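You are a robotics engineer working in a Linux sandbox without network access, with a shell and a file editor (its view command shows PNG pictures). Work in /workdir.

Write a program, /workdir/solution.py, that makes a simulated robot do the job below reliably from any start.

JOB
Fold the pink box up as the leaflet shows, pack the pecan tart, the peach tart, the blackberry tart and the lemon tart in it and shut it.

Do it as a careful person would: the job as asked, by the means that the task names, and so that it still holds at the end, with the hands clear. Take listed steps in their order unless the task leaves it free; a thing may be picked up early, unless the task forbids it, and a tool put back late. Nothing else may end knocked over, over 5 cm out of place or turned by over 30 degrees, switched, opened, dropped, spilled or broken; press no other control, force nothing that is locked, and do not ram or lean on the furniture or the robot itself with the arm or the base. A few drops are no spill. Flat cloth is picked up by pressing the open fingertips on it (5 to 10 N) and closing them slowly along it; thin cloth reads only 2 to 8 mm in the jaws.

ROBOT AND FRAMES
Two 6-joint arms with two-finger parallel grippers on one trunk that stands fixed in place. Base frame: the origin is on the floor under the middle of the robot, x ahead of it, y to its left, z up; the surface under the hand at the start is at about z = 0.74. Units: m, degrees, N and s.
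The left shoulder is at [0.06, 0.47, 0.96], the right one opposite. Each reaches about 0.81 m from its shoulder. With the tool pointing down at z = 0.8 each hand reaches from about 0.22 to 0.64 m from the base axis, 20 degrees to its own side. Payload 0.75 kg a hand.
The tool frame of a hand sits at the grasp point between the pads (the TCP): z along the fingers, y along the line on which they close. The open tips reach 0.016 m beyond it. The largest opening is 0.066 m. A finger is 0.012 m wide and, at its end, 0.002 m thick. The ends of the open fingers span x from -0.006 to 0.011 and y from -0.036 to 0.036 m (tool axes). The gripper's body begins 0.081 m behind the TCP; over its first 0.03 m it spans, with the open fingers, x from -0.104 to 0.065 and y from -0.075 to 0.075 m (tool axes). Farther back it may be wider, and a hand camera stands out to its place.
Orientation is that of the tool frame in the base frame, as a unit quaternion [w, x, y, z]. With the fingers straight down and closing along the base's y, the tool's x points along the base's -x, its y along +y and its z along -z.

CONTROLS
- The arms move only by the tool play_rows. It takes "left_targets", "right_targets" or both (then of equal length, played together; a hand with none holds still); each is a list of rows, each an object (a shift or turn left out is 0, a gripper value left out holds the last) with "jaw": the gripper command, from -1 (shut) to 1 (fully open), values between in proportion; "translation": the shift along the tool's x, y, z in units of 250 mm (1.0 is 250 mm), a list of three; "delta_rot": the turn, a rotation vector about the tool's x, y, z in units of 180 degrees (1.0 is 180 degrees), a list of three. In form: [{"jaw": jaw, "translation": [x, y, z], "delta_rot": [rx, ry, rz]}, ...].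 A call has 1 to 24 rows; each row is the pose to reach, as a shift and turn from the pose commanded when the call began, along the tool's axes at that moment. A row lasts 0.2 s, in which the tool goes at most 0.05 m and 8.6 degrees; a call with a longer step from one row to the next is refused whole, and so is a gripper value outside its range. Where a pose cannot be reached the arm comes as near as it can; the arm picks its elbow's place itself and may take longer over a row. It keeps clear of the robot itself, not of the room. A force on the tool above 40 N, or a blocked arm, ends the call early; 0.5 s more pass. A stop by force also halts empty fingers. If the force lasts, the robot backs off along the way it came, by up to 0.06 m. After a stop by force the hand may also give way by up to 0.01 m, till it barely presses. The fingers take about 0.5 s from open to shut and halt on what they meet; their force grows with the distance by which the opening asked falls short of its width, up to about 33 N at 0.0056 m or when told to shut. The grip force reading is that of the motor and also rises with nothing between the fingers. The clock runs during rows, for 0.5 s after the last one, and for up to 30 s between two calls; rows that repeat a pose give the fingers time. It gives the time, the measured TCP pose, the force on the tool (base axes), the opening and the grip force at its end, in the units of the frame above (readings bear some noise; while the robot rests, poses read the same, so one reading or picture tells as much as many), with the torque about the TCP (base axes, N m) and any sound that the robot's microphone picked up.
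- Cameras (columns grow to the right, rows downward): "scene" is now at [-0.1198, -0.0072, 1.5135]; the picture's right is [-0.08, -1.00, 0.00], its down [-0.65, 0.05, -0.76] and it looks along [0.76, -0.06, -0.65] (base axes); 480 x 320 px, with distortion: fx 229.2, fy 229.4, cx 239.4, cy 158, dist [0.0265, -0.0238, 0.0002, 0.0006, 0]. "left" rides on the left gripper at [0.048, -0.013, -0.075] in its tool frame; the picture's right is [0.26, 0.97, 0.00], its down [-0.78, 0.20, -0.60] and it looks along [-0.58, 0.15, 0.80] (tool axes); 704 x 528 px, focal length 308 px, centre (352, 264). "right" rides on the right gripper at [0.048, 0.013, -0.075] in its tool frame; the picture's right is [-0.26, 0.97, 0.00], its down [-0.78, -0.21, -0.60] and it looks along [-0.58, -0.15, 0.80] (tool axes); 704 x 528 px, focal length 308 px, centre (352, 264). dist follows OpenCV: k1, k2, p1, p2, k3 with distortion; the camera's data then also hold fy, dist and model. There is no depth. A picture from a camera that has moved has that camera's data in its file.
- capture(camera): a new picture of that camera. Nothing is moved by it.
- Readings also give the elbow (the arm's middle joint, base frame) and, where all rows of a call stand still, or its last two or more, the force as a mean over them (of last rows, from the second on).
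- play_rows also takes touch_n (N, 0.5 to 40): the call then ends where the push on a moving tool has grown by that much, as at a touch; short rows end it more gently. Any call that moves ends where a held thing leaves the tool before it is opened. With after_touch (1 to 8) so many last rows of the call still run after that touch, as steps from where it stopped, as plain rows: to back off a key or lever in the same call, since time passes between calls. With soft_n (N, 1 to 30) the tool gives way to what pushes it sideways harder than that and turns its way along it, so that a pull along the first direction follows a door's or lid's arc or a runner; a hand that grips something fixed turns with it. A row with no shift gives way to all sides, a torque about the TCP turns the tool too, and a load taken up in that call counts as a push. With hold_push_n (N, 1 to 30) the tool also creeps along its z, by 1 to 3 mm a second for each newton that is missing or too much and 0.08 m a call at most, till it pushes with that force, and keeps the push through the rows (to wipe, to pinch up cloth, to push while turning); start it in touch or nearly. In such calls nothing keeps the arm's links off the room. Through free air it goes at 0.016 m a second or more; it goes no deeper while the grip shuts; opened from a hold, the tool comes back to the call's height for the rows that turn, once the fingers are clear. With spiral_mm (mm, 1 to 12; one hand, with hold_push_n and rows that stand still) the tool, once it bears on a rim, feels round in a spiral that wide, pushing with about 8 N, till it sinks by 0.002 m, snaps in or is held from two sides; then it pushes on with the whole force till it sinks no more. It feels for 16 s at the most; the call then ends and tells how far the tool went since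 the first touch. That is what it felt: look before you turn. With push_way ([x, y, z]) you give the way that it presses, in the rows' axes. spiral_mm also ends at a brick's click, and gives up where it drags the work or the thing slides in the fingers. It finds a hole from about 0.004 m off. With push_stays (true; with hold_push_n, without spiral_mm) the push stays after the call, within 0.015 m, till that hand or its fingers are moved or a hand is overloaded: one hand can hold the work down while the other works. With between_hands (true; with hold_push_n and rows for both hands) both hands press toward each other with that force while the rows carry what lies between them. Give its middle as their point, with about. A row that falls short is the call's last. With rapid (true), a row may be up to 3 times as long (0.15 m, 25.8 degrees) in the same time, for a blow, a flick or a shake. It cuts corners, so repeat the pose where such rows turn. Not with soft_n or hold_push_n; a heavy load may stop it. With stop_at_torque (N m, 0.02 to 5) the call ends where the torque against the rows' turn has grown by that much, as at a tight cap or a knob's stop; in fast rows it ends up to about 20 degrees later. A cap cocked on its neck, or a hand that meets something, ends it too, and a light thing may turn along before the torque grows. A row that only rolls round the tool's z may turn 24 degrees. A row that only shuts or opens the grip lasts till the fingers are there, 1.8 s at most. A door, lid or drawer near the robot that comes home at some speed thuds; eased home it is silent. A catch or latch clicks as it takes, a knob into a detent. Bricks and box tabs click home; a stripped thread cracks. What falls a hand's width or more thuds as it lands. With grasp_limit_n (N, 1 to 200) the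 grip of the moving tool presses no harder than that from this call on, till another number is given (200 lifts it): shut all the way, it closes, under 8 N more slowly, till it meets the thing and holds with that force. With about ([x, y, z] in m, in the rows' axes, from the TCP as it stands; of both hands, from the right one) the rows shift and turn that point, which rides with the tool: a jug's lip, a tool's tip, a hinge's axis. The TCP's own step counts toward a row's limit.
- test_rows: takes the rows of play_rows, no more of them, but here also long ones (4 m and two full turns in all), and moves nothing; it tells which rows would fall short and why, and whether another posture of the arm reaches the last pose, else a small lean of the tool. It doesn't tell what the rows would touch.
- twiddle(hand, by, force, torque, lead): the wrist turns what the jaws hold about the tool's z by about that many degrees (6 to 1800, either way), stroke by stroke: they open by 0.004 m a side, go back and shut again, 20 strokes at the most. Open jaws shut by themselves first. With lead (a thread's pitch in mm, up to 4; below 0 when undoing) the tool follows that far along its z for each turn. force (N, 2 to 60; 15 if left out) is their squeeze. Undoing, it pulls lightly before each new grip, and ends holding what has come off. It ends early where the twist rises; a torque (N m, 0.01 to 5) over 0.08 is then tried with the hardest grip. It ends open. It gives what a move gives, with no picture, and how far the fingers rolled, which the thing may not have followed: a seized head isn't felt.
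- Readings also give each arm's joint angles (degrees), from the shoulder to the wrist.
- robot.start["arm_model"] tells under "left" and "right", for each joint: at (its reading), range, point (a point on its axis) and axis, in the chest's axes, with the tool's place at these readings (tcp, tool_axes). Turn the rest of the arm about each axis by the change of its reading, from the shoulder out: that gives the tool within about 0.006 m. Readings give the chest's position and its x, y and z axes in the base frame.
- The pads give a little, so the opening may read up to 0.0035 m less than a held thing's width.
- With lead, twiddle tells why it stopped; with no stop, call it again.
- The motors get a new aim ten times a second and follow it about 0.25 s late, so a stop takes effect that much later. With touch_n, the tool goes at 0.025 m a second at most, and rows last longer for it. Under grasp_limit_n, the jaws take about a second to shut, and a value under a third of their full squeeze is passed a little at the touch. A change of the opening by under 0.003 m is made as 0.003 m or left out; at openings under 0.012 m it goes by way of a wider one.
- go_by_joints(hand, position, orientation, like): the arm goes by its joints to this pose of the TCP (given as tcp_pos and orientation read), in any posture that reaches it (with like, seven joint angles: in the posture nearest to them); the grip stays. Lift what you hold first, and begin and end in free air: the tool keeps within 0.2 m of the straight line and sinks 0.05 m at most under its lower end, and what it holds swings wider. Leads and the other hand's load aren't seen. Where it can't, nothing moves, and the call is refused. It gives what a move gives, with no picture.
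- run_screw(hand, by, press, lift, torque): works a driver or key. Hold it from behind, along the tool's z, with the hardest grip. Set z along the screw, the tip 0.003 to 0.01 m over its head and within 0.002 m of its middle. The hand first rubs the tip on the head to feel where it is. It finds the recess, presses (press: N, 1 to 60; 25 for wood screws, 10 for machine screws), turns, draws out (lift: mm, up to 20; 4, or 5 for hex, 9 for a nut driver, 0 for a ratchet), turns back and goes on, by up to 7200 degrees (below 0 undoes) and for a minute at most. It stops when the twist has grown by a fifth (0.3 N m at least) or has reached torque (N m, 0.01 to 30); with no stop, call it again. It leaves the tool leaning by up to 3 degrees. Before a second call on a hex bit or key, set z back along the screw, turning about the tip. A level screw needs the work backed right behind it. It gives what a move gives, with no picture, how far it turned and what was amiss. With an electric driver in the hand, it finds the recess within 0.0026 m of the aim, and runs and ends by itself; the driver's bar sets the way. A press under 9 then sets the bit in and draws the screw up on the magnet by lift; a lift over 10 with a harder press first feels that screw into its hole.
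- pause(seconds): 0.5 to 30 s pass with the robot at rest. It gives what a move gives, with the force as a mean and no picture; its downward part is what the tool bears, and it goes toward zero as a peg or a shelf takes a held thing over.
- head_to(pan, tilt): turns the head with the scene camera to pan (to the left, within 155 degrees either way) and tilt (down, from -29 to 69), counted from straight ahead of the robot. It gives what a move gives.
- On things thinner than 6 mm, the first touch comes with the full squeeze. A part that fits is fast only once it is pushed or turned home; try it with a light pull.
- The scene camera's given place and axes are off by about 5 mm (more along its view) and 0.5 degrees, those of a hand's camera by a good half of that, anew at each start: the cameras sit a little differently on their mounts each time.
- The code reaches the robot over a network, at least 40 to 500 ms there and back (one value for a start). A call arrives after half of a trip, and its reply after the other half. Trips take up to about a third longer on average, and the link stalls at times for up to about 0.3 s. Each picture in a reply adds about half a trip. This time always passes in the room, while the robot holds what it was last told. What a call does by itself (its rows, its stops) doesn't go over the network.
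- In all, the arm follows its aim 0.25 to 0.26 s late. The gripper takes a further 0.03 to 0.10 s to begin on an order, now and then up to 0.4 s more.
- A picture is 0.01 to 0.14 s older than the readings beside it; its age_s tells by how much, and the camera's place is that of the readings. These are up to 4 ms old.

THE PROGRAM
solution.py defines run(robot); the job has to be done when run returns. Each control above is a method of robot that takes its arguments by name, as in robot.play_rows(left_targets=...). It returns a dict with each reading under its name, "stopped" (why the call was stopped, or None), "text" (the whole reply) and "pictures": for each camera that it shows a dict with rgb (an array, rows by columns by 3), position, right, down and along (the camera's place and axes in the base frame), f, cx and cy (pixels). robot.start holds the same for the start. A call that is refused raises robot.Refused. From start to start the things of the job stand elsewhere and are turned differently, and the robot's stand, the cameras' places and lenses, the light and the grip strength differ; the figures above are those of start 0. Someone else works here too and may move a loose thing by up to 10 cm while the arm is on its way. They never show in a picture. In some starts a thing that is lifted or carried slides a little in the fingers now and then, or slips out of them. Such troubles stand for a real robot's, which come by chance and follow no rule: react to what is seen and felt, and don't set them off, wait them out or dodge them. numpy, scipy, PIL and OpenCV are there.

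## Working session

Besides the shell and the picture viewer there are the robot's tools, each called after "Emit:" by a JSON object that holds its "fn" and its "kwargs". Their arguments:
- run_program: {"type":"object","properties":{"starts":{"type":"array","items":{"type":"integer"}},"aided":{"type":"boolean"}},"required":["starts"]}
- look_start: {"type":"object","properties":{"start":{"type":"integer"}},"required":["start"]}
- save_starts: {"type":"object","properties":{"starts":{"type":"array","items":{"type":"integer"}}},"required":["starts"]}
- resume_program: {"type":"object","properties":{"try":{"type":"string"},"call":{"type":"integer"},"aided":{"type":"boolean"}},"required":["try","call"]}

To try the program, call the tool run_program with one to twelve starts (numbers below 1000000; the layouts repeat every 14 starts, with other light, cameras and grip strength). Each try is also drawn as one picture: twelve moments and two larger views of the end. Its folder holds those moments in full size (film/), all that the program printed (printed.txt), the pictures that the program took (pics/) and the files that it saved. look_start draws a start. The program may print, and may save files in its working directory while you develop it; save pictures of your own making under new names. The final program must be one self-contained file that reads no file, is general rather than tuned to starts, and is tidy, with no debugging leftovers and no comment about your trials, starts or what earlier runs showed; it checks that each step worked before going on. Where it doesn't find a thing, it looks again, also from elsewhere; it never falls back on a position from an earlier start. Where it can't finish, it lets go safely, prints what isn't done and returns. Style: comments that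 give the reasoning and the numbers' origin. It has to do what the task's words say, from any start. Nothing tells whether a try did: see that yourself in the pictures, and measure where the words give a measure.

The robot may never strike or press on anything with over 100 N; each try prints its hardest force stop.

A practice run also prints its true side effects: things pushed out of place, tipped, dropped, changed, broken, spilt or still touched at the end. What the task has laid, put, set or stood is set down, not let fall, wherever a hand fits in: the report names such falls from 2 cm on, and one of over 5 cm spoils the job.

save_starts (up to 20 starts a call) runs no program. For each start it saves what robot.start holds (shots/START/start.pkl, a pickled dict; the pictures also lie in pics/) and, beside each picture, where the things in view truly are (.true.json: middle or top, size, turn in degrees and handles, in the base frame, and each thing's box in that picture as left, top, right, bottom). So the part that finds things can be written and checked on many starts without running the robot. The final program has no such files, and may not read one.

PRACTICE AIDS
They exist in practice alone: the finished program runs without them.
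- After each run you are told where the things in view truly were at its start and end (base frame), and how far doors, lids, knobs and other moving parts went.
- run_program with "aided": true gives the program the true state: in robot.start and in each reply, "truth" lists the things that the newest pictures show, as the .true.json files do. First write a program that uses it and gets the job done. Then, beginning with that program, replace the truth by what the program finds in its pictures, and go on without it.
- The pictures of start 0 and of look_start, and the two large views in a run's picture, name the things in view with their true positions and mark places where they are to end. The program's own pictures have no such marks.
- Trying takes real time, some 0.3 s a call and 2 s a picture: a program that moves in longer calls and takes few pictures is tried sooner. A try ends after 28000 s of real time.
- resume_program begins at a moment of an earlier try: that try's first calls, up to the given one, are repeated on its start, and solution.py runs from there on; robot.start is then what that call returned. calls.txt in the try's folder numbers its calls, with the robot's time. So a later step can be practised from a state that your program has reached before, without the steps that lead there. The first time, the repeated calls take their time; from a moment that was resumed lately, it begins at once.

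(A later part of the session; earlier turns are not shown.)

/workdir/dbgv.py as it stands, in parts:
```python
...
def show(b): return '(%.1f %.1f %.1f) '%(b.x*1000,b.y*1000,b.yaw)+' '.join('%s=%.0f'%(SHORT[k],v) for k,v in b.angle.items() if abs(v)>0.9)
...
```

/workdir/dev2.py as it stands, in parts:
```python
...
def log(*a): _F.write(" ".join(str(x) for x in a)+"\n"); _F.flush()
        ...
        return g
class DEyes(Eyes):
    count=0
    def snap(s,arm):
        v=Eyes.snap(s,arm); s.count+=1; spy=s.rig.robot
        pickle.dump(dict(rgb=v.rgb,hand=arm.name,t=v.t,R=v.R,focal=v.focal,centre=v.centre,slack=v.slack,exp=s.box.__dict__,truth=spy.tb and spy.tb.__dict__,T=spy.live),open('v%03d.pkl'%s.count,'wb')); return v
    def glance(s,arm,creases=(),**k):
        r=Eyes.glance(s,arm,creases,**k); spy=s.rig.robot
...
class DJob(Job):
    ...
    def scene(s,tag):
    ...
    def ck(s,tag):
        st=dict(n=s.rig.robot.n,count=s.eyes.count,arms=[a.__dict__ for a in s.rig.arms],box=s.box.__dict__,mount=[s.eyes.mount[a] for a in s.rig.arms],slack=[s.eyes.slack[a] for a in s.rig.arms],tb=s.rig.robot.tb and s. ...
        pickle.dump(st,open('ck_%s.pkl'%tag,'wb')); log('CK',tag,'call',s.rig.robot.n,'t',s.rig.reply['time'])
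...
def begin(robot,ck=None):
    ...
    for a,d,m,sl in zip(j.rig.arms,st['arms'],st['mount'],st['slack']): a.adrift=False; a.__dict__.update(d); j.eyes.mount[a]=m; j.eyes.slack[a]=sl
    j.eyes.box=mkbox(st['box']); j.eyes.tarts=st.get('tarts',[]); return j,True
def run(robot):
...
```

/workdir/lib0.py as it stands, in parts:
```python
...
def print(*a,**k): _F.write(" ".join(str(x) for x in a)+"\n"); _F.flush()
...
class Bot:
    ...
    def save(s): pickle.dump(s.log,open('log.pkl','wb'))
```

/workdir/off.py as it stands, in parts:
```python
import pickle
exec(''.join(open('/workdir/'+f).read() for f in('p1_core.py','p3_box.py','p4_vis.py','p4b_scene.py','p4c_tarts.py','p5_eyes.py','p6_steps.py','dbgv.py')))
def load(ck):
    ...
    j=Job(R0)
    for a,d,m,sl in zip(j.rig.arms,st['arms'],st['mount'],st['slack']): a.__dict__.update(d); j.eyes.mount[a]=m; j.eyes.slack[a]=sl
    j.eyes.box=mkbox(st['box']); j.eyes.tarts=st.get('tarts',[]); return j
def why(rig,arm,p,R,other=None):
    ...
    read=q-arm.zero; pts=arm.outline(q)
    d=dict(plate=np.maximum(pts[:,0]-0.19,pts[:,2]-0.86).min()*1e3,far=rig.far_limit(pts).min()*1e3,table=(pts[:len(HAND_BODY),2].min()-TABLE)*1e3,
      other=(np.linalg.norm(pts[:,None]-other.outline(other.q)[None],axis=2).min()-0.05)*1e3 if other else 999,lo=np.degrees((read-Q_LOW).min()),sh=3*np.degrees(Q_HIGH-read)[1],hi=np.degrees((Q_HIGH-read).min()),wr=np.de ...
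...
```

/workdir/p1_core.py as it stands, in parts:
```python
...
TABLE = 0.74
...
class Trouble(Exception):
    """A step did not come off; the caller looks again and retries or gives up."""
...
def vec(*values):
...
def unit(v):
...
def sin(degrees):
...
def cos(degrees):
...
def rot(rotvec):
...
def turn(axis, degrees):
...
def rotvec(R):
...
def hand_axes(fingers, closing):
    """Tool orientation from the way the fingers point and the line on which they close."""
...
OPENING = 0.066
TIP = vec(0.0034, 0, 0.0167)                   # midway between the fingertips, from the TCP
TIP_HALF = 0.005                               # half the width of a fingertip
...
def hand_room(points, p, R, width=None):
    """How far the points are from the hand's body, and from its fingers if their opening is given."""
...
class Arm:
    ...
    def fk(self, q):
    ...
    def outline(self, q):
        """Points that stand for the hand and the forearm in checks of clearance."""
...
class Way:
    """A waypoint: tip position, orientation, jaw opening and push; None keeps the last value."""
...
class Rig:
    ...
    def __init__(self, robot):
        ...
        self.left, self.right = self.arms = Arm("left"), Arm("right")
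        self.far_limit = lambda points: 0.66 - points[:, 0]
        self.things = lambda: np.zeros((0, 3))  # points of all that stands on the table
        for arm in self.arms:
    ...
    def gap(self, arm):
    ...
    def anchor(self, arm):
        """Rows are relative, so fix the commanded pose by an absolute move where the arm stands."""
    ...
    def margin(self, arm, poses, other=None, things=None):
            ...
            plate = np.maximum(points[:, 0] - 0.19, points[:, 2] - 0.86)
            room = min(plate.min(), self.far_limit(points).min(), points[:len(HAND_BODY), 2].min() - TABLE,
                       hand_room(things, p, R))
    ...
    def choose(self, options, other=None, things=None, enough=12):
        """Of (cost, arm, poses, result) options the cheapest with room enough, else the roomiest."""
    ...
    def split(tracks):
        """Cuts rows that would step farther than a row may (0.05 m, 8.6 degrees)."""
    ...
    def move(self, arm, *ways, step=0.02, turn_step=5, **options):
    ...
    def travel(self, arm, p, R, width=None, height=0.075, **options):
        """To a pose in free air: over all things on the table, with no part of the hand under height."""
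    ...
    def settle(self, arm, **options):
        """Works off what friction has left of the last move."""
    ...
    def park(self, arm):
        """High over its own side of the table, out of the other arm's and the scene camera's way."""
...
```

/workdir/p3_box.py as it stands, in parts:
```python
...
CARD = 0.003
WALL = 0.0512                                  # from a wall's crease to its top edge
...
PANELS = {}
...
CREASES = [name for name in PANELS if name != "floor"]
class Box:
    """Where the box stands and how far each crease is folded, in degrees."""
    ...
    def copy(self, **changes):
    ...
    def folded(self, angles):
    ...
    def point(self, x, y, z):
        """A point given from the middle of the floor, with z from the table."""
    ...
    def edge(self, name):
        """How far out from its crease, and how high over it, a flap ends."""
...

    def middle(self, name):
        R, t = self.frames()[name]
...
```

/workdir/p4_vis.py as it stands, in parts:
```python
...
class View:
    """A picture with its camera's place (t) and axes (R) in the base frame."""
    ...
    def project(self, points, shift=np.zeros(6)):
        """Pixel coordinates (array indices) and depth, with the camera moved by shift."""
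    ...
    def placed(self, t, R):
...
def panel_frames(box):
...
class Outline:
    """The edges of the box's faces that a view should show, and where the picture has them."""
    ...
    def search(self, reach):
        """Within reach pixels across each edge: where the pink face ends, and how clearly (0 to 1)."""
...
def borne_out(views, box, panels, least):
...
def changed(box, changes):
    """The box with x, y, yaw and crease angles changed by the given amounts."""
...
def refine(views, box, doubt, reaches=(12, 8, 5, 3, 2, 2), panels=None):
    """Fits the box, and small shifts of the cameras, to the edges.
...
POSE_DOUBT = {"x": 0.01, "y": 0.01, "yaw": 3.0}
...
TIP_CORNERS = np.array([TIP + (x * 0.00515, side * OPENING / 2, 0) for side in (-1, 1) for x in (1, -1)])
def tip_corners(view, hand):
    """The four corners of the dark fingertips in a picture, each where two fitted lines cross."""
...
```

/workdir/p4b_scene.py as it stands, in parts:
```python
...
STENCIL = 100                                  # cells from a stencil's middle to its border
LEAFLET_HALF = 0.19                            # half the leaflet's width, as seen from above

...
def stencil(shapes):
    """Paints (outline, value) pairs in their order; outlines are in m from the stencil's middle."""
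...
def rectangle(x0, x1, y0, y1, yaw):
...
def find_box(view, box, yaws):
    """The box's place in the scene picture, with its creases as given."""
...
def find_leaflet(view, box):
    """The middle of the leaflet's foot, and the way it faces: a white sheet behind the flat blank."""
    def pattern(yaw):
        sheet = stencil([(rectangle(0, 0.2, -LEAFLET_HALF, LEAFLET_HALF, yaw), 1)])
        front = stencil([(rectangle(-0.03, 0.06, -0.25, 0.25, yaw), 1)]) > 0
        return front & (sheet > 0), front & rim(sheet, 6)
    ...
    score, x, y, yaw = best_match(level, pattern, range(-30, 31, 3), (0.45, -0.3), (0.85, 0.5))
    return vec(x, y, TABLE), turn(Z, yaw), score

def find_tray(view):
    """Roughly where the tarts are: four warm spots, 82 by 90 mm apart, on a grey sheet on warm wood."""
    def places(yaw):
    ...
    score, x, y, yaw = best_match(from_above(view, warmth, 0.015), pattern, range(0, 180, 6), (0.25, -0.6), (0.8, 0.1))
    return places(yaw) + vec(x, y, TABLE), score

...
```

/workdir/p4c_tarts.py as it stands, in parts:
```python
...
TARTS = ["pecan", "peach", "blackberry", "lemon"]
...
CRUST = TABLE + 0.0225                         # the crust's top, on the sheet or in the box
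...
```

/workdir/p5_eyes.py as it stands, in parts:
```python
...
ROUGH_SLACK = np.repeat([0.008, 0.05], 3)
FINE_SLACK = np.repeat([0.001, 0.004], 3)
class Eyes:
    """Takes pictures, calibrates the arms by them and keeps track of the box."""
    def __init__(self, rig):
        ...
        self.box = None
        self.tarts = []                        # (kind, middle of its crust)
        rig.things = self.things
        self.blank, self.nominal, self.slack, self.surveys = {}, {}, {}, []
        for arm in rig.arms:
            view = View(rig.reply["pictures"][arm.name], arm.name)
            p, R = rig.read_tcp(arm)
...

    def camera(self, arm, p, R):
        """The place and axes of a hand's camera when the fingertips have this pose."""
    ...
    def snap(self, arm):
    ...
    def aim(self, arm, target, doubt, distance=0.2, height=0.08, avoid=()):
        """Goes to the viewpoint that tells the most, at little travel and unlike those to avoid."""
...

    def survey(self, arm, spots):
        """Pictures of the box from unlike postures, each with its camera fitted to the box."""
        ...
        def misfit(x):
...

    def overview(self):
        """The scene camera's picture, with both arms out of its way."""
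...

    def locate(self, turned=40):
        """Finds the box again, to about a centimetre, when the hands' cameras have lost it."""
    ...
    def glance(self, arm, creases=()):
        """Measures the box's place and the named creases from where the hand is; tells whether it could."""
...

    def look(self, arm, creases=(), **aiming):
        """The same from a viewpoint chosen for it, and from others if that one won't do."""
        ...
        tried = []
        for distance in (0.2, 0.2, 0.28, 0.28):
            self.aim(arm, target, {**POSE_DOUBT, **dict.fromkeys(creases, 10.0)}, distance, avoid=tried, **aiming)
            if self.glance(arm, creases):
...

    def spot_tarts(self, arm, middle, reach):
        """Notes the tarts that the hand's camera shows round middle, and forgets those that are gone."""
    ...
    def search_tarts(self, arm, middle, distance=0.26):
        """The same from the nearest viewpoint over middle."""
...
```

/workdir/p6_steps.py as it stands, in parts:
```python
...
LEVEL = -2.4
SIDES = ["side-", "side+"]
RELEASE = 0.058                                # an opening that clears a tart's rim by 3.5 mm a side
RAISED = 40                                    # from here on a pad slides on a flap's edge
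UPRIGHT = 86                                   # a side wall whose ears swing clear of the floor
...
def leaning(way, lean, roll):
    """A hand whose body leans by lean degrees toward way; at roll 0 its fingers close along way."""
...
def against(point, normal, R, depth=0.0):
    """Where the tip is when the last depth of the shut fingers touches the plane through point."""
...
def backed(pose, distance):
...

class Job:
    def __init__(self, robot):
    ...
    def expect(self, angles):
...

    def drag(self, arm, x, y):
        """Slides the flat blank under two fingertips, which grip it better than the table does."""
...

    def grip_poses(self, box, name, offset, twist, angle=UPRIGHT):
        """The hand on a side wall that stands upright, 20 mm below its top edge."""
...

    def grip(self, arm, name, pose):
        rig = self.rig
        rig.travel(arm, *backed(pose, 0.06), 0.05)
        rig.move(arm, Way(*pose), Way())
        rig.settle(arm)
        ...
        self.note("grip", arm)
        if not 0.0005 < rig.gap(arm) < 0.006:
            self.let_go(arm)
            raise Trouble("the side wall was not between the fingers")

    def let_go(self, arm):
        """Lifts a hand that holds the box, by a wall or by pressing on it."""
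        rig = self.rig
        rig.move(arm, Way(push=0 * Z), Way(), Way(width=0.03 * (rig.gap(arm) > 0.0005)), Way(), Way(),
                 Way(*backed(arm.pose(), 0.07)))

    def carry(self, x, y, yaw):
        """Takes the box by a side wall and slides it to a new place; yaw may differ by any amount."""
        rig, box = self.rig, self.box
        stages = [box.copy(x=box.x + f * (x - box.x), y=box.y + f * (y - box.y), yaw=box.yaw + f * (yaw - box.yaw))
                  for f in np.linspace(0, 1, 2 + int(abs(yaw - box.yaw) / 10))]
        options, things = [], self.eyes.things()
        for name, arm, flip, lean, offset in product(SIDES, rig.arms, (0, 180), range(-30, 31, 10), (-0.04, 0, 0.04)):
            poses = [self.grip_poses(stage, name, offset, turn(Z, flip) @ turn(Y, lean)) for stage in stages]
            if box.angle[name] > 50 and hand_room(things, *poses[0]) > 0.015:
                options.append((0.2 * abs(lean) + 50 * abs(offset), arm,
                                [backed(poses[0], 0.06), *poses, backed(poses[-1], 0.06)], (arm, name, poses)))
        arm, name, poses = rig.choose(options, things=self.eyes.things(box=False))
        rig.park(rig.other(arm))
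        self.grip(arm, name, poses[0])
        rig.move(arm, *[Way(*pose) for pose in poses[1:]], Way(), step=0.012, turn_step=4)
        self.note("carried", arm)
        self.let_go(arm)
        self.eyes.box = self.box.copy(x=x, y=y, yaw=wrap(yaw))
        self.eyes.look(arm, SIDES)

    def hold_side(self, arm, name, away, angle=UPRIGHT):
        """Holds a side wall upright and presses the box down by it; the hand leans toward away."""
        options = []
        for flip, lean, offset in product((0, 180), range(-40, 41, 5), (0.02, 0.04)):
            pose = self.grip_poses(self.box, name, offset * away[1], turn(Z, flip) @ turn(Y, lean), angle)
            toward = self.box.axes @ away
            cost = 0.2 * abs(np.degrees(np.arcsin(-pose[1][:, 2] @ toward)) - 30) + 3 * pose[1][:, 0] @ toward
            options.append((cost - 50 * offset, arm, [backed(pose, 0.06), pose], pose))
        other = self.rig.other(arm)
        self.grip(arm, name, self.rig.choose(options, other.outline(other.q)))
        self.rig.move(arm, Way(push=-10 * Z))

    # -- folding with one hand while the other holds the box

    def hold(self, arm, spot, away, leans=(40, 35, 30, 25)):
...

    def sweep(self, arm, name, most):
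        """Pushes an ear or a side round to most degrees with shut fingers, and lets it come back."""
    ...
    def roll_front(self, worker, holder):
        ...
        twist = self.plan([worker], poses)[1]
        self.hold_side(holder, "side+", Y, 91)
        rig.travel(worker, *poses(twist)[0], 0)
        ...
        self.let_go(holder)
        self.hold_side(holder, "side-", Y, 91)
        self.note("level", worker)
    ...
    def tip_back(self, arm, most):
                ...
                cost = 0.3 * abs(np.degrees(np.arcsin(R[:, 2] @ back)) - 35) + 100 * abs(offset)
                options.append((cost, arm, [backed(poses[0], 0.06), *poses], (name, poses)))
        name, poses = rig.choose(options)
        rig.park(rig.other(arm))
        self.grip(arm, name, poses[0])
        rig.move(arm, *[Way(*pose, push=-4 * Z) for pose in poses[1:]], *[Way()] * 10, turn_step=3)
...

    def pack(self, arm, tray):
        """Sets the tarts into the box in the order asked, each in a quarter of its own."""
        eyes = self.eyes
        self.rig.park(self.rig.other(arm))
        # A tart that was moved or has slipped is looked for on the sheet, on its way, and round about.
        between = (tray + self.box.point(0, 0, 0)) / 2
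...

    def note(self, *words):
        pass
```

View /workdir/dbg/a.png

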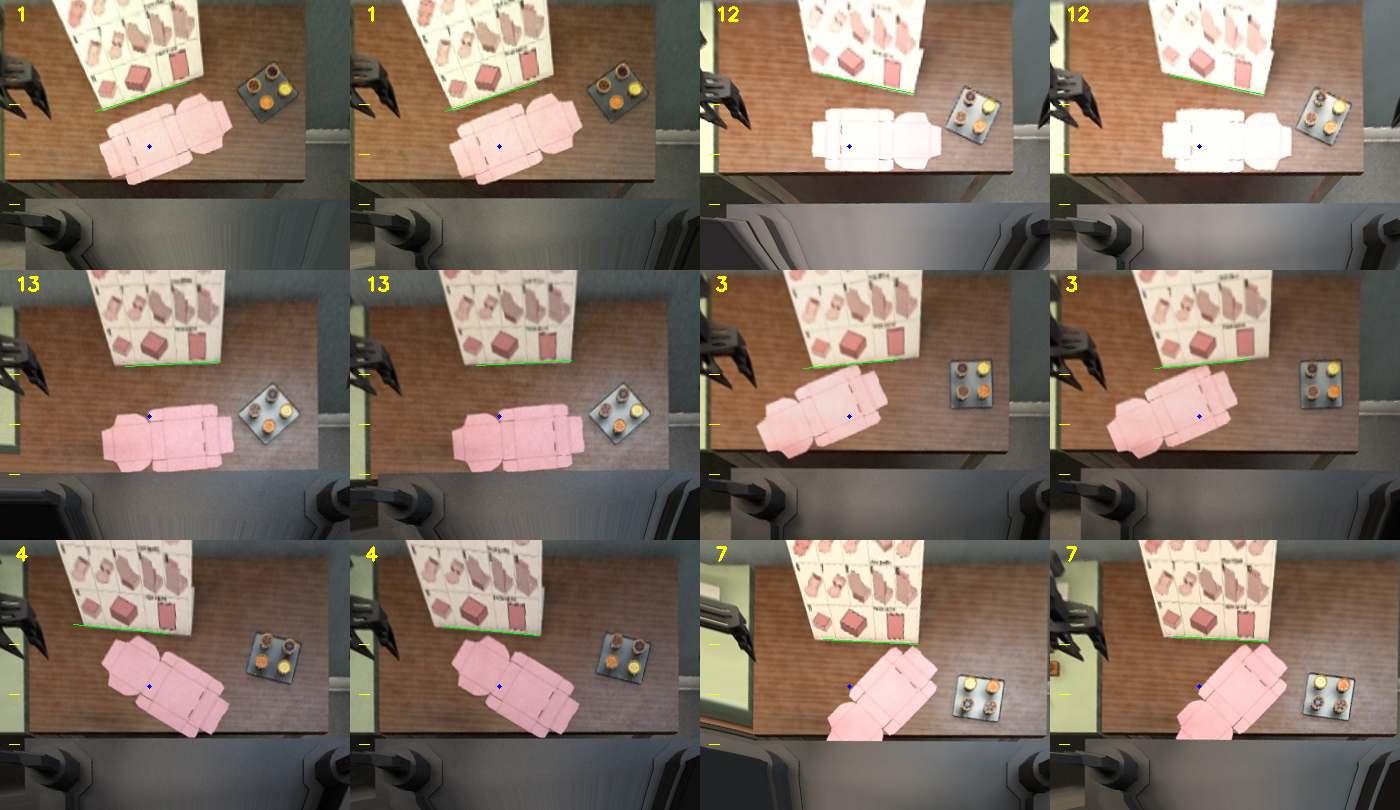

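```bash
cd /workdir && cp p6_steps.py old/p6_v1.py && cp p5_eyes.py old/p5_v1.py && python3 - <<'E'
s=open('p4b_scene.py').read()
s=s.replace("LEAFLET_HALF = 0.19                            # half the leaflet's width, as seen from above","LEAFLET_HALF = 0.21                            # half the leaflet's width, as seen from above")
s=s.replace("front = stencil([(rectangle(-0.03, 0.06, -0.25, 0.25, yaw), 1)]) > 0","front = stencil([(rectangle(-0.03, 0.06, -0.27, 0.27, yaw), 1)]) > 0")
s=s.replace('''    return places(yaw) + vec(x, y, TABLE), score''','''    return vec(x, y, TABLE), turn(Z, yaw), score''')
s=s.replace('"""Roughly where the tarts are: four warm spots, 82 by 90 mm apart, on a grey sheet on warm wood."""','"""The baking sheet\'s middle and axes: four warm spots, 82 by 90 mm apart, on grey, on warm wood."""')
open('p4b_scene.py','w').write(s)

s=open('p1_core.py').read()
s=s.replace("        self.far_limit = lambda points: 0.66 - points[:, 0]\n","        self.room = lambda points: 1.0          # how far points are from the leaflet\n")
s=s.replace("self.far_limit(points).min()","self.room(points)")
open('p1_core.py','w').write(s)

s=open('p5_eyes.py').read()
s=s.replace('''        self.tarts = []                        # (kind, middle of its crust)
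        rig.things = self.things
        self.blank, self.nominal, self.slack, self.surveys = {}, {}, {}, []
''','''        self.tarts = []                        # (kind, middle of its crust)
        self.leaflet = self.tray = None        # each a point on the table and axes
        rig.things, rig.room = self.things, self.leaflet_room
        self.blank, self.nominal, self.slack = {}, {}, {}
''')
s=s.replace("        if box:\n            Rs, ts","        if box and self.box:\n            Rs, ts")
s=s.replace('''    def camera(self, arm, p, R):''','''    def leaflet_room(self, points):
        """How far the points are from the leaflet: an A3 sheet that leans back by 25 degrees."""
        foot, axes = self.leaflet
        x, y, z = ((points - foot) @ axes).T
        return np.max([z * sin(25) - x * cos(25), abs(y) - LEAFLET_HALF - 0.02, z - 0.28], axis=0).min()

    def tray_room(self, points):
        """How far the points are, seen from above, from the baking sheet and from the tarts."""
        middle, axes = self.tray
        return min([(abs((points - middle) @ axes)[:, :2].max(1) - 0.095).min()]
                   + [np.linalg.norm((points - centre)[:, :2], axis=1).min() - 0.03 for _, centre in self.tarts
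                      if np.linalg.norm(centre - self.box.point(0, 0, 0)) > 0.075])

    def camera(self, arm, p, R):''')
a=s.index("    def survey(self, arm, spots):"); b=s.index("    def overview(self):")
s=s[:a]+'''    def survey(self, arm):
        """Pictures of the flat blank from four unlike postures, each with its camera fitted to it."""
        self.rig.park(self.rig.other(arm))
        spots = sorted((self.box.point(0, y, 0) for y in (-0.08, 0, 0.1, 0.2)),
                       key=lambda spot: np.linalg.norm(spot - arm.shoulder))
        views = []
        for rank in (1, 0, 2 if arm is self.rig.left else 1, 0):
            self.aim(arm, spots[rank], POSE_DOUBT, avoid=[view.joints + arm.zero for view in views])
            view = self.snap(arm)
            view.slack = ROUGH_SLACK
            _, (view,), _ = refine([view], self.box, {}, (30, 30, 20, 12, 8, 5, 3, 2))
            if borne_out([view], self.box, None, 60):
                views.append(view)
        if len(views) < 3:
            raise Trouble("the box is not where it was seen")
        return views

    def calibrate(self):
        """Solves for the joints' zero errors, the cameras' mounts and the blank's place."""
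        arms, box = self.rig.arms, self.box
        views = {arm: self.survey(arm) for arm in arms}
        outlines = [Outline(view, box).search(2) for arm in arms for view in views[arm]]
        corners = {arm: np.median([tip_corners(view, arm.name) for view in views[arm]], axis=0) for arm in arms}
        # Zero errors are under a degree at the arm and some degrees at the wrist; then the mount.
        per_arm = np.r_[np.radians([0.7, 0.7, 0.7, 3, 3, 3]), [0.003] * 3, [0.005] * 3]
        spread = np.r_[per_arm, per_arm, 0.03, 0.03, 8]
        zeros = {}

        def misfits(x):
            errors, v = [x], x * spread
            for arm, part in zip(arms, v[:24].reshape(2, 12)):
                place, axes = self.nominal[arm]
                zeros[arm], self.mount[arm] = part[:6], (place + part[6:9], rot(part[9:]) @ axes)
                tips = views[arm][0].placed(*self.mount[arm]).project(TIP_CORNERS - TIP)[0]
                errors.append(((tips - corners[arm]) / 0.4).ravel())
            self.box = changed(box, dict(zip(POSE_DOUBT, v[24:])))
            frames = panel_frames(self.box)
            for o in outlines:
                t, R = self.camera(o.view.arm, *o.view.arm.fk(o.view.joints + zeros[o.view.arm]))
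                errors.append(o.misfit(frames, np.r_[t - o.view.t, rotvec(R @ o.view.R.T)]) * o.clarity / 4)
            return errors

        errors = misfits(least_squares(lambda x: np.concatenate(misfits(x)), np.zeros(len(spread)), loss="soft_l1").x)
        self.note("calibration", [round(4 * e.std(), 1) for e in errors[3:]], "prior", abs(errors[0]).max().round(1))
        # Edges fit to about a pixel, unless the blank was moved between two of the pictures.
        if max(4 * e.std() for e in errors[3:]) > 3:
            raise Trouble("the pictures of the box don't agree")
        for arm in arms:
            arm.q, arm.zero = arm.q + zeros[arm] - arm.zero, zeros[arm]
            self.slack[arm] = FINE_SLACK

    def note(self, *words):
        pass

'''+s[b:]
s=s.replace('''    def locate(self, turned=40):''','''    def find_things(self):
        view = self.overview()
        box, box_score = find_box(view, Box(0, 0, 0), np.arange(-180, 180, 5))
        *self.leaflet, leaflet_score = find_leaflet(view, box)
        *self.tray, tray_score = find_tray(view)
        self.note("scores", box_score, leaflet_score, tray_score, self.leaflet[0], self.tray[0])
        # What is really there stands out from its surroundings by more than their scatter.
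        if min(box_score, leaflet_score, tray_score) < 0.8:
            raise Trouble("the box, the leaflet or the baking sheet is not to be seen")
        self.box = box
        spots = rectangle(-0.043, 0.043, -0.043, 0.043, 0) + (CRUST - TABLE) * Z
        self.tarts = [(None, self.tray[0] + self.tray[1] @ spot) for spot in spots]

    def locate(self, turned=40):''')
open('p5_eyes.py','w').write(s)

s=open('p6_steps.py').read()
a=s.index("    def drag(self"); b=s.index("    def grip_poses(")
s=s[:a]+'''    def approach(self, arm, pose, width):
        """Travels to a pose over the box, and makes sure that nobody has moved the box meanwhile."""
        before = self.box
        self.rig.travel(arm, *pose, width)
        if not self.eyes.glance(arm):
            self.eyes.look(arm)
            self.rig.travel(arm, *pose, width)
        if distance(before, self.box) > 0.012:
            raise Trouble("the box was moved")

    def route(self, x, y, yaw):
        """Places on the way to a goal, each shifted as far as needed to keep the box off other things."""
        box, stages = self.box, []
        for f in np.linspace(0, 1, 5 + int(abs(yaw - box.yaw) / 10))[1:]:
            stage = box.copy(x=box.x + f * (x - box.x), y=box.y + f * (y - box.y), yaw=box.yaw + f * (yaw - box.yaw))
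            # A lid that swings toward the robot must stay short of its trunk.
            stage.x += max(0.13 - stage.corners()[:, 0].min(), 0)
            while self.eyes.tray_room(stage.corners()) < 0.025 * f:
                stage.y += 0.003
            while self.eyes.leaflet_room(stage.corners()) < 0.015:
                stage.x -= 0.003
            stages.append(stage)
        return stages

    def drag(self, arm, x, y):
        """Slides the flat blank under two fingertips, which grip it better than the table does."""
        rig = self.rig
        rig.park(rig.other(arm))
        for _ in range(4):
            stages = self.route(x, y, self.box.yaw)
            if distance(self.box, stages[-1]) < 0.025:
                return
            # The fingers stand on the blank's middle of mass, so that it doesn't turn.
            spots = [stage.point(0, 0.06, CARD) for stage in (self.box, *stages)]
            across = np.cross(Z, unit(spots[0] - arm.shoulder))

            def path(twist):
                R = hand_axes(-Z, across) @ twist
                return [(against(spot, Z, R), R) for spot in (spots[0] + 0.07 * Z, *spots, spots[-1] + 0.07 * Z)]

            above, first, *slide, clear = path(self.plan([arm], path)[1])
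            self.approach(arm, above, OPENING)
            rig.move(arm, Way(first[0] + 0.005 * Z), Way(*first), Way(push=-14 * Z), Way(), step=0.012)
            rig.move(arm, *[Way(*pose) for pose in slide], Way(), Way(push=0 * Z), Way(*clear), step=0.012)
            self.eyes.box = stages[-1]
            self.eyes.follow(arm)
        raise Trouble("the blank doesn't slide")

'''+s[b:]
s=s.replace('''    def grip(self, arm, name, pose):
        rig = self.rig
        rig.travel(arm, *backed(pose, 0.06), 0.05)
''','''    def grip(self, arm, pose, held=False):
        """Takes hold of a side wall; held says that the other hand has the box already."""
        rig = self.rig
        if held:
            rig.travel(arm, *backed(pose, 0.06), 0.05)
        else:
            self.approach(arm, backed(pose, 0.06), 0.05)
''')
s=s.replace('''        if not 0.0005 < rig.gap(arm) < 0.006:
            self.let_go(arm)
''','''        if not 0.0005 < rig.gap(arm) < 0.006:
''')
a=s.index("    def let_go(self"); b=s.index("    def sweep(")
s=s[:a]+'''    def let_go(self, arm):
        """Takes the push off a hand, opens it a little and draws it back."""
        width = min(self.rig.gap(arm) + 0.026, OPENING)
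        self.rig.move(arm, Way(push=0 * Z), Way(), Way(width=width), Way(), Way(), Way(*backed(arm.pose(), 0.07)),
                      grasp_limit_n=200)

    def plan_carry(self, stages):
        """The arm and its poses for as many of the stages as one grip on a side wall allows."""
        things, others = self.eyes.things(), self.eyes.things(box=False)
        for count in sorted({len(stages), min(len(stages), 10), min(len(stages), 5)}, reverse=True):
            options = []
            for name, arm, flip, lean, offset in product(SIDES, self.rig.arms, (0, 180), range(-30, 31, 10),
                                                         (-0.04, 0, 0.04)):
                twist = turn(Z, flip) @ turn(Y, lean)
                poses = [self.grip_poses(stage, name, offset, twist) for stage in (self.box, *stages[:count])]
                if hand_room(things, *poses[0]) > 0.015:
                    options.append((0.2 * abs(lean) + 50 * abs(offset), arm,
                                    [backed(poses[0], 0.06), *poses, backed(poses[-1], 0.07)], (arm, poses)))
            with suppress(Trouble):
                return self.rig.choose(options, things=others)
        raise Trouble("no way to take hold of the box")

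    def carry(self, x, y):
        """Slides the box by a side wall to a new place, with its lid toward the left."""
        rig = self.rig
        for _ in range(6):
            # The lid swings round on the robot's side: the leaflet stands on the other.
            self.eyes.box = self.box.copy(yaw=(self.box.yaw + 90) % 360 - 90)
            stages = self.route(x, y, 0)
            if distance(self.box, stages[-1]) < 0.012:
                return
            arm, poses = self.plan_carry(stages)
            rig.park(rig.other(arm))
            self.grip(arm, poses[0])
            rig.move(arm, *[Way(*pose) for pose in poses[1:]], Way(), step=0.012, turn_step=4)
            self.note("carried", arm)
            self.let_go(arm)
            self.eyes.box = stages[len(poses) - 2]
            self.eyes.follow(arm, SIDES)
        raise Trouble("the box doesn't get to its place")

    def hold_side(self, arm, name, angle=UPRIGHT, held=False):
        """Holds a side wall upright and presses the box down by it; the hand leans toward the lid."""
        options, back, other = [], self.box.axes @ Y, self.rig.other(arm)
        for flip, lean, offset in product((0, 180), range(-40, 41, 5), (0.02, 0.04)):
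            pose = self.grip_poses(self.box, name, offset, turn(Z, flip) @ turn(Y, lean), angle)
            cost = 0.2 * abs(np.degrees(np.arcsin(-pose[1][:, 2] @ back)) - 30) + 3 * pose[1][:, 0] @ back
            options.append((cost - 50 * offset, arm, [backed(pose, 0.06), pose], pose))
        self.grip(arm, self.rig.choose(options, other.outline(other.q)), held)
        self.rig.move(arm, Way(push=-10 * Z))

    # -- folding with one hand while the other holds the box

    def press(self, arm, point, force):
        """Presses down on a point with the shut fingertips, which lie across the box."""
        def path(twist):
            R = hand_axes(-Z, self.box.axes @ X) @ twist
            return [(against(point + lift * Z, Z, R), R) for lift in (0.09, 0.005, 0)]

        above, near, down = path(self.plan([arm], path, self.rig.other(arm))[1])
        self.rig.travel(arm, *above, 0)
        self.rig.move(arm, Way(*near), Way(), step=0.012)
        self.rig.settle(arm)
        self.rig.move(arm, Way(*down), Way(push=-force * Z), *[Way()] * 5, Way(push=0 * Z), Way(*above))

'''+s[b:]
s=s.replace('''        self.hold_side(holder, "side+", Y, 91)''','''        rig.park(worker)
        self.hold_side(holder, "side+", 91)''').replace('self.hold_side(holder, "side-", Y, 91)','self.hold_side(holder, "side-", 91, held=True)')
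s=s.replace('''        name, poses = rig.choose(options)
        rig.park(rig.other(arm))
        self.grip(arm, name, poses[0])''','''        poses = rig.choose(options)
        rig.park(rig.other(arm))
        self.grip(arm, poses[0])''').replace("*poses], (name, poses)))","*poses], poses))")
s=s.replace('''class Job:''','''def distance(box, other):
    """How far the floor's corners lie apart in two places of the box."""
    return max(np.linalg.norm(box.point(x, y, 0) - other.point(x, y, 0)) for x, y in PANELS["floor"][1])


class Job:''')
s=s.replace("    def pack(self, arm, tray):","    def pack(self):").replace('''        eyes = self.eyes
        self.rig.park(self.rig.other(arm))
        # A tart that was moved''','''        eyes, arm, tray = self.eyes, self.right, self.eyes.tray[0]
        self.rig.park(self.left)
        # A tart that was moved''')
s=s.replace('''    def note(self, *words):
        pass
''','''    # -- shutting

    def on_lid(self, R, wall, lid):
        """Where the shut fingers bear on the lid's outside, 50 mm from its end, at these angles."""
        back = self.box.axes @ Y
        F, t = self.box.folded({"back wall": wall, "lid": lid}).frames()["lid"]
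        end = t + F @ vec(0, PANELS["lid"][1][:, 1].max(), -CARD / 2)
        # While the lid lies flatter than the fingers' upper side, its end rests on that side.
        slope = max(wall + lid, 67)
        return against(end - 0.052 * (cos(slope) * back + sin(slope) * Z), sin(slope) * back - cos(slope) * Z, R)

    def shut(self):
        """The left hand pushes the lid over, while the right one backs the box and then tucks the flap in.

        Nothing latches the lid. It is held by the flap, which springs out against the inner wall.
        """
        rig, pusher, tucker = self.rig, self.left, self.right
        rig.park(tucker)
        self.eyes.look(pusher, ["back wall", "lid"])
        box, back = self.box, self.box.axes @ Y

        def before_box(twist, y, z, lean):
            R = leaning(-back, lean, 0) @ twist
            return against(box.point(0, y, z), -back, R) + TIP_HALF * abs(R[2, 0]) * Z, R

        # As a stop the hand leans out of the flap's way; to tuck, its fingers' far side stands upright.
        rows = (-0.083, 0.042, 50), (-0.115, 0.06, 50), (-0.115, 0.058, 25), (-0.09, 0.058, 25), (-0.07, 0.058, 25)
        twist = self.plan([tucker], lambda t: [before_box(t, *row) for row in rows])[1]
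        stop, aside, ready, touch, tucked = (before_box(twist, *row) for row in rows)
        # The back wall has the longer lever, so it comes up first, as the wings need to pass the ears.
        angles = [(wall, max(wall - 30, 0) / 8) for wall in np.linspace(min(box.angle["back wall"], 30) - 6, 90, 8)]
        angles += [(90, lid) for lid in (20, 30, 40, 50, 60, 70, 79, 90)]
        options = []
        for lean, roll in product((42, 38, 34), (90, 270)):
            R = leaning(back, lean, roll)
            poses = [(self.on_lid(R, *pair), R) for pair in angles]
            if R[2, 0] > 0:                    # the smaller camera faces the lid
                options.append((42 - lean, pusher, poses, poses))
        *swing, ajar, home = rig.choose(options, things=np.zeros((0, 3)))

        rig.travel(pusher, swing[0][0] + 0.07 * back + 0.03 * Z, swing[0][1], 0)
        self.approach(tucker, aside, 0)
        rig.move(tucker, Way(stop[0] - 0.004 * back), Way())
        rig.settle(tucker)
        rig.move(tucker, Way(*stop), Way())
        rig.move(pusher, Way(swing[0][0] + 0.02 * back), *[Way(*pose) for pose in swing], Way(), step=0.008)
        self.note("swung", pusher)
        rig.move(tucker, Way(*aside), Way(*ready), Way())
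        rig.move(tucker, Way(*touch), Way(*tucked, push=2 * back), Way(), Way(), step=0.004)
        self.note("tucked", tucker)
        rig.move(pusher, Way(*ajar), Way(), step=0.006)
        self.note("ajar", pusher)
        rig.move(tucker, Way(push=0 * Z), Way(*ready), Way(*backed(ready, 0.05)))
        rig.move(pusher, Way(*home, push=-2 * Z), Way(push=-back - 7 * Z), *[Way()] * 5, step=0.006)
        self.note("home", pusher)
        rig.move(pusher, Way(push=0 * Z), Way(home[0] + 0.08 * Z))
        self.expect({"back wall": 89, "lid": 92, "flap": 88, "back ear+": 90, "back ear-": 90})
        rig.park(tucker)
        self.eyes.look(pusher, ["lid", "back wall"])
        # A wing or a flap that had stayed outside would hold the lid 15 degrees open or more.
        if self.box.angle["back wall"] < 83 or self.box.angle["back wall"] + self.box.angle["lid"] < 175:
            raise Trouble("the lid doesn't stay shut")

    # -- the steps of the job; each goes by what was last measured, so it can be taken again

    def get_bearings(self):
        for arm in self.rig.arms:
            self.rig.anchor(arm)
        self.eyes.find_things()
        self.eyes.calibrate()

    def raise_sides(self):
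        arms = [self.left]
        if min(self.box.angle[name] for name in SIDES) < RAISED:
            self.drag(self.left, *ONE_HAND)
        for name in SIDES:
            self.prise(arms, name)
        for name in SIDES:
            if self.box.angle[name] < 81:
                self.stand_up(arms, name, 86)

    def loosen_front(self):
        """Creases the wall top a little, so that a finger can get under the inner wall's edge later."""
        for offset in (0, 0.015, -0.015, 0, 0.015, -0.015):
            arm, twist = self.straddle([self.left], "wall top", offset, 31)
            if self.box.edge("wall top")[1] > 0.004:
                return
            self.pinch(arm, twist, "wall top", offset)
        raise Trouble("the inner wall doesn't come off the table")

    def turn_in_front_ears(self):
        self.carry(*TWO_HANDS)
        for sign in "-+":
            if self.box.angle["front ear" + sign] < 78:
                self.rig.park(self.right)
                self.hold_side(self.left, "side" + sign)
                self.turn_in_ear(self.right, "front ear" + sign, 86)
                self.let_go(self.left)

    def lock_front(self):
        self.turn_in_front_ears()
        self.roll_front(self.right, self.left)

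    def turn_in_back_ears(self):
        for sign in "+-":
            if self.box.angle["back ear" + sign] < 80:
                self.turn_in_ear(self.left, "back ear" + sign, 88)
        self.let_go(self.right)
        # The tabs click with the wall top 10 degrees short of level.
        self.rig.park(self.left)
        self.eyes.look(self.right)
        self.press(self.right, self.box.point(0, -0.076, WALL + CARD), 12)
        self.expect({"wall top": 87, "inner wall": 93})
        self.note("pressed")

    def raise_back(self):
        self.carry(*TWO_HANDS)
        self.tip_back(self.left, 88)

    def fold_lid_flaps(self):
        arms = [self.left]
        if self.box.angle["back wall"] > 4:
            self.press(self.left, self.box.point(0, 0.2, CARD), 6)
            self.expect({"back wall": 0, "lid": 0})
            self.eyes.look(self.left, ["back wall", "lid"])
        for name in WINGS:
            self.prise(arms, name)
        for _ in range(3):
            # A wing finds its way past the side wall only from 85 degrees on. The flap is
            # left well short of square, so that it will press on the inner wall.
            for name in WINGS:
                if self.box.angle[name] < 87:
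                    self.stand_up(arms, name, 92)
            self.prise(arms, "flap")
            if self.box.angle["flap"] < 58:
                self.stand_up(arms, "flap", 65)
            self.eyes.look(self.left, WINGS)
            if min(self.box.angle[name] for name in WINGS) >= 87:
                return
        raise Trouble("the wings don't stay up")

    def prop_lid(self):
        """Leaves the lid standing off the table, so that a finger can get behind it."""
        if self.box.angle["back wall"] < 18:
            self.carry(*TWO_HANDS)
            self.tip_back(self.left, 70)
        self.rig.park(self.left)
        self.eyes.tarts = []
        self.eyes.search_tarts(self.right, self.eyes.tray[0])
        self.carry(*PACKING)

    def recover(self):
        """Frees both hands, and measures the box afresh."""
        self.withdraw()
        if self.eyes.slack[self.left] is FINE_SLACK:
            self.eyes.follow(self.left, [name for name in CREASES if self.box.middle(name)[2] > TABLE + CARD])

    def withdraw(self):
        for arm in self.rig.arms:
            with suppress(Trouble):
                if arm.pose()[0][2] < TABLE + 0.12:
                    self.let_go(arm)
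        for arm in self.rig.arms:
            with suppress(Trouble):
                self.rig.park(arm)

    def steps(self):
        return [("find the things", self.get_bearings),
                ("raise the sides", self.raise_sides),
                ("crease the front", self.loosen_front),
                ("turn in the front ears", self.turn_in_front_ears),
                ("lock the front wall", self.lock_front),
                ("turn in the back ears", self.turn_in_back_ears),
                ("raise the back wall", self.raise_back),
                ("fold the lid's wings and flap", self.fold_lid_flaps),
                ("set the box ready for packing", self.prop_lid),
                ("pack the tarts", self.pack),
                ("shut the lid", self.shut)]

    def note(self, *words):
        pass
''')
s=s.replace('''SIDES = ["side-", "side+"]
''','''SIDES, WINGS = ["side-", "side+"], ["wing+", "wing-"]
# Places for the floor's middle: where the left hand reaches all flaps, where both hands reach the
# box, and where the right hand reaches into all of it.
ONE_HAND, TWO_HANDS, PACKING = (0.43, 0.21), (0.43, 0.04), (0.42, -0.04)
''')
open('p6_steps.py','w').write(s)

s=open('p5_eyes.py').read()
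s=s.replace('''    def spot_tarts(self''','''    def follow(self, arm, creases=()):
        """Measures the box after a move that may have left it far from where it was expected."""
        if not self.glance(arm, creases):
            try:
                self.look(arm, creases, distances=(0.22,))
            except Trouble:
                self.locate()
                self.look(arm, creases)

    def spot_tarts(self''')
s=s.replace("def look(self, arm, creases=(), **aiming):","def look(self, arm, creases=(), distances=(0.2, 0.2, 0.28, 0.28)):").replace("for distance in (0.2, 0.2, 0.28, 0.28):","for distance in distances:").replace("avoid=tried, **aiming)","avoid=tried)")
open('p5_eyes.py','w').write(s)

s=open('p3_box.py').read()
s=s.replace('''    def middle(self, name):''','''    def corners(self):
        return np.vstack([t + PANELS[name][1] @ R[:, :2].T for name, (R, t) in self.frames().items()])

    def middle(self, name):''')
open('p3_box.py','w').write(s)

s=open('dev2.py').read()
s=s.replace("class DEyes(Eyes):\n    count=0\n","class DEyes(Eyes):\n    count=0\n    def note(s,*a): log(*a)\n    def overview(s):\n        v=Eyes.overview(s); Image.fromarray(v.rgb).save('c%03d_over.png'%s.rig.robot.n); pickle.dump(v.__dict__,open('o%03d.pkl'%s.rig.robot.n,'wb')); return v\n")
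s=s.replace("tarts=s.eyes.tarts)","tarts=s.eyes.tarts,leaflet=s.eyes.leaflet,tray=s.eyes.tray)")
s=s.replace("j.eyes.slack[a]=sl\n","j.eyes.slack[a]=FINE_SLACK\n")
s=s.replace("j.eyes.tarts=st.get('tarts',[]); return j,True","j.eyes.tarts=st.get('tarts',[]); j.eyes.leaflet=st.get('leaflet'); j.eyes.tray=st.get('tray'); return j,True")
s+='''
def work(j,first=0,last=99,tries=3):
    import traceback,time
    for k,(what,step) in enumerate(j.steps()):
        if not first<=k<=last: continue
        for attempt in range(tries):
            try:
                if attempt: j.recover()
                step(); break
            except (Trouble,j.rig.robot.Refused) as e:
                tb=traceback.extract_tb(e.__traceback__)
                log('TROUBLE #%d'%j.rig.robot.n,what,':',str(e)[:200],'@',' '.join(f.name for f in tb[1:])); j.scene('trouble'); j.note('state')
        else:
            log('GAVE UP',what); j.withdraw(); return
        j.note('DONE '+what); j.ck('%d'%k)
    if last>=10: j.withdraw(); j.scene('end'); j.note('END')
'''
open('dev2.py','w').write(s)
s=open('off.py').read()
s=s.replace("j.eyes.tarts=st.get('tarts',[]); return j","j.eyes.tarts=st.get('tarts',[]); j.eyes.leaflet=st.get('leaflet'); j.eyes.tray=st.get('tray'); return j").replace("rig.far_limit(pts).min()","rig.room(pts)")
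open('off.py','w').write(s)
E
cat > e1.py <<'E'
def main(robot):
    j,done=begin(robot); work(j)
E
sh mk.sh e1.py; python3 t11.py | cut -c1-80 | sed -n '1~2p'
```

```text
1 (440.0 196.0 -159.0)  4.5 leaf [0.644 0.18 ] 21 1.9 | true None
12 (456.0 160.0 179.0)  3.4 leaf [0.684 0.152] -12 1.8 | true None
13 (344.0 56.0 5.0)  3.8 leaf [0.64  0.132] 0 2.0 | true None
3 (472.0 248.0 23.0)  3.9 leaf [0.648 0.136] 6 1.9 | true None
4 (400.0 80.0 -31.0)  4.5 leaf [0.652 0.248] -3 1.7 | true None
7 (412.0 24.0 46.0)  2.1 leaf [0.608 0.132] 0 2.1 | true None
```

```bash
cd /workdir && cat > dry.py <<'E'
from off import *
import sys,traceback,time
from multiprocessing import Pool
BOX={0:(.462,.066,5),1:(.434,.19,-159),2:(.366,.053,-15),3:(.469,.258,24),4:(.392,.07,-31),5:(.477,.072,-9),6:(.468,.009,6),7:(.421,.044,46),8:(.445,.049,1),9:(.473,.034,7),10:(.419,.103,18),11:(.437,.082,-7),12:(.474,.147,179),13:(.35,.053,4)}
LEAF={0:(.655,.09,0),1:(.644,.18,21),2:(.64,.12,3),3:(.648,.136,6),4:(.652,.248,-3),5:(.69,.07,-3),6:(.68,.05,0),7:(.608,.132,0),8:(.70,.02,-13),9:(.70,.09,0),10:(.66,.08,0),11:(.66,.11,-10),12:(.684,.152,-12),13:(.64,.132,0)}
def dry(n):
    st=pickle.load(open('shots/%d/start.pkl'%n,'rb'))
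    class R0: start=st
    j=Job(R0); rig,eyes=j.rig,j.eyes; out=[]; worst={}
    eyes.box=Box(*BOX[n]); eyes.leaflet=vec(*LEAF[n][:2],TABLE),turn(Z,LEAF[n][2]); *eyes.tray,_=find_tray(View(st['pictures']['scene']))
    if n==1: eyes.tray=vec(.639,-.275,TABLE),turn(Z,-143)
    tarts=[(k,eyes.tray[0]+eyes.tray[1]@s) for k,s in zip(TARTS,rectangle(-0.043,0.043,-0.043,0.043,0)+(CRUST-TABLE)*Z)]; eyes.tarts=list(tarts)
    def play(plans,**o):
        who='<'.join(f.name for f in traceback.extract_stack()[-4:-1][::-1])
        for a,rows in plans.items():
            ot=rig.other(a); oo=ot.outline(ot.q); th=eyes.things()
            for q,w,_ in rows:
                pts=a.outline(q); p,R=a.fk(q)
                d=dict(leaf=rig.room(pts),plate=np.maximum(pts[:,0]-0.19,pts[:,2]-0.86).min(),other=np.linalg.norm(pts[:,None]-oo[None],axis=2).min()-0.03)
                if who.startswith('travel'): d['things']=hand_room(th,p,R,w)
                for k,v in d.items():
                    if v<0.004: worst[k,who]=min(worst.get((k,who),1),v)
            a.q,a.width,a.push=rows[-1]; rig.clicks=1
    rig.play=play; rig.anchor=lambda a:None; rig.settle=lambda a,**k:None; rig.where=lambda a:a.pose()
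    def gap(a):
        f=traceback.extract_stack()[-2].name
        return {'grip':0.002,'pinch':0.058,'move_tart':0.042}.get(f,a.width)
    rig.gap=gap
    def glance(a,c=()):
        for k in c:
            if k.startswith(('side','wing')) and eyes.box.angle[k]>70 and eyes.box.angle[k]<86: eyes.box.angle[k]=86 if k[0]=='s' else 92
        return True
    eyes.glance=glance
    pinch=j.pinch
    def p2(arm,tw,name,off):
        pinch(arm,tw,name,off); j.nxt=(name,8 if name=='wall top' else 45)
    j.pinch=p2; st0=j.straddle; j.nxt=None
    def s2(*a):
        if j.nxt: eyes.box.angle[j.nxt[0]]=j.nxt[1]; j.nxt=None
        return st0(*a)
    j.straddle=s2
    def spot(a,m,r):
        return list(eyes.tarts)
    eyes.spot_tarts=spot
    def pack():
        eyes.tarts=list(tarts); rig.park(j.left)
        for k,c in tarts:
            eyes.look(j.right); _,put,_=j.plan_tart(j.right,c); j.move_tart(j.right,c); eyes.tarts.append((k,vec(*(put[0]-0.005*put[1][:,2])[:2],CRUST)))
    j.pack=pack
    def cal():
        for a in rig.arms: rig.park(a)
    j.get_bearings=cal
    for what,step in j.steps():
        try: step()
        except Trouble as e:
            out.append('FAIL %s: %s @%s %s'%(what,e,' '.join(f.name for f in traceback.extract_tb(e.__traceback__)[1:]),show(eyes.box))); break
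        if what[:9] in('raise the','turn in t','set the b'): out.append(show(eyes.box).split(')')[0][1:])
    return '%d: %s\n    %s'%(n,' | '.join(out),' '.join('%s:%s=%.0f'%(*k,v*1000) for k,v in worst.items()))
if __name__=='__main__':
    for r in Pool(6).imap(dry,[int(a) for a in sys.argv[1:]] or range(14)): print(r,flush=True)
E
nproc; export OMP_NUM_THREADS=1 OPENBLAS_NUM_THREADS=1; time timeout 550 python3 dry.py 2>&1 | cut -c1-420 | tail -40
```

```text
2
0: 430.0 210.0 5.0 | 430.0 40.0 0.0 | 430.0 40.0 0.0 | 430.0 40.0 0.0 | 420.0 -40.0 0.0
    other:move<roll_front<lock_front=-9 things:travel<shut<dry=2
1: 434.0 190.0 -159.0 | 430.0 40.0 0.0 | 430.0 40.0 0.0 | 430.0 40.0 0.0 | 420.0 -40.0 0.0
    other:move<roll_front<lock_front=-9 things:travel<shut<dry=3
2: 430.0 210.0 -15.0 | 430.0 40.0 0.0 | 430.0 40.0 0.0 | 430.0 40.0 0.0 | 420.0 -40.0 0.0
    other:move<roll_front<lock_front=-9 things:travel<shut<dry=3
3: 430.0 210.0 24.0 | 430.0 40.0 0.0 | 430.0 40.0 0.0 | 430.0 40.0 0.0 | 420.0 -40.0 0.0
    other:move<roll_front<lock_front=-9 things:travel<shut<dry=3
4: 406.0 210.0 -31.0 | 430.0 40.0 0.0 | 430.0 40.0 0.0 | 430.0 40.0 0.0 | 420.0 -40.0 0.0
    other:move<roll_front<lock_front=-9 things:travel<shut<dry=3
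5: 430.0 210.0 -9.0 | 430.0 40.0 0.0 | 430.0 40.0 0.0 | 430.0 40.0 0.0 | 420.0 -40.0 0.0
    other:move<roll_front<lock_front=-9 things:travel<shut<dry=2
6: 430.0 210.0 6.0 | 430.0 40.0 0.0 | 430.0 40.0 0.0 | 430.0 40.0 0.0 | 420.0 -40.0 0.0
    other:move<roll_front<lock_front=-9 things:travel<shut<dry=3
7: 406.0 210.0 46.0 | FAIL crease the front: no way to reach the work @loosen_front s2 straddle plan choose (406.0 210.0 46.0) S+=86 S-=86
    
8: 430.0 210.0 1.0 | 430.0 40.0 0.0 | 430.0 40.0 0.0 | 430.0 40.0 0.0 | 420.0 -40.0 0.0
    other:move<roll_front<lock_front=-9 things:travel<shut<dry=2
9: 430.0 210.0 7.0 | 430.0 40.0 0.0 | 430.0 40.0 0.0 | 430.0 40.0 0.0 | 420.0 -40.0 0.0
    other:move<roll_front<lock_front=-9 things:travel<shut<dry=3
10: 430.0 210.0 18.0 | 430.0 49.0 0.0 | 430.0 49.0 0.0 | 430.0 49.0 0.0 | 420.0 -40.0 0.0
    other:move<roll_front<lock_front=-17 other:move<let_go<roll_front=3 things:travel<shut<dry=3
11: 430.0 210.0 -7.0 | 430.0 43.0 0.0 | 430.0 43.0 0.0 | 430.0 43.0 0.0 | 420.0 -40.0 0.0
    other:move<roll_front<lock_front=-17 other:move<let_go<roll_front=3 things:travel<shut<dry=3
12: 430.0 210.0 179.0 | 430.0 55.0 0.0 | 430.0 55.0 0.0 | 430.0 40.0 0.0 | 420.0 -40.0 0.0
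    other:move<roll_front<lock_front=-17 other:move<let_go<roll_front=3 things:travel<shut<dry=3
13: 430.0 210.0 4.0 | 430.0 76.0 0.0 | 430.0 76.0 0.0 | 430.0 40.0 0.0 | 420.0 -31.0 0.0
    other:move<roll_front<lock_front=-17 other:move<let_go<roll_front=3 things:travel<shut<dry=4
real	1m52.662s
user	3m31.523s
sys	0m0.520s
```

```bash
cd /workdir && python3 - <<'E'
s=open('p6_steps.py').read()
s=s.replace('''    def carry(self, x, y):''','''    def carry(self, x, y, within=0.012):''').replace("if distance(self.box, stages[-1]) < 0.012:\n                return\n            arm, poses","if distance(self.box, stages[-1]) < within:\n                return\n            arm, poses")
s=s.replace('''can get under the inner wall's edge later."""
''','''can get under the inner wall's edge later."""
        self.carry(*ONE_HAND, within=0.04)
''')
open('p6_steps.py','w').write(s)
s=open('dry.py').read()
s=s.replace("                if who.startswith('travel')","                if d['other']<0.004:\n                    D=np.linalg.norm(pts[:,None]-oo[None],axis=2); i,k=np.unravel_index(D.argmin(),D.shape); d['other']=min(hand_room(oo,p,R,w),hand_room(pts,*ot.pose(),0))\n                    if DET: print(who,(D.min()*1000).round(),'room %.0f'%(d['other']*1000),i,k,((pts[i]-eyes.box.point(0,0,0))*1000).round(),R[:,2].round(2),R[:,0].round(2),ot.pose()[1][:,2].round(2),ot.pose()[1][:,0].round(2))\n                if who.startswith('travel')")
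s=s.replace("def dry(n):","DET=len(sys.argv)==2\ndef dry(n):")
open('dry.py','w').write(s)
E
export OMP_NUM_THREADS=1; python3 dry.py 13 | awk 'NR%4==1' | cut -c1-200 | tail -20
```

```text
13: 430.0 210.0 4.0 | 430.0 76.0 0.0 | 430.0 76.0 0.0 | 430.0 40.0 0.0 | 420.0 -31.0 0.0
```

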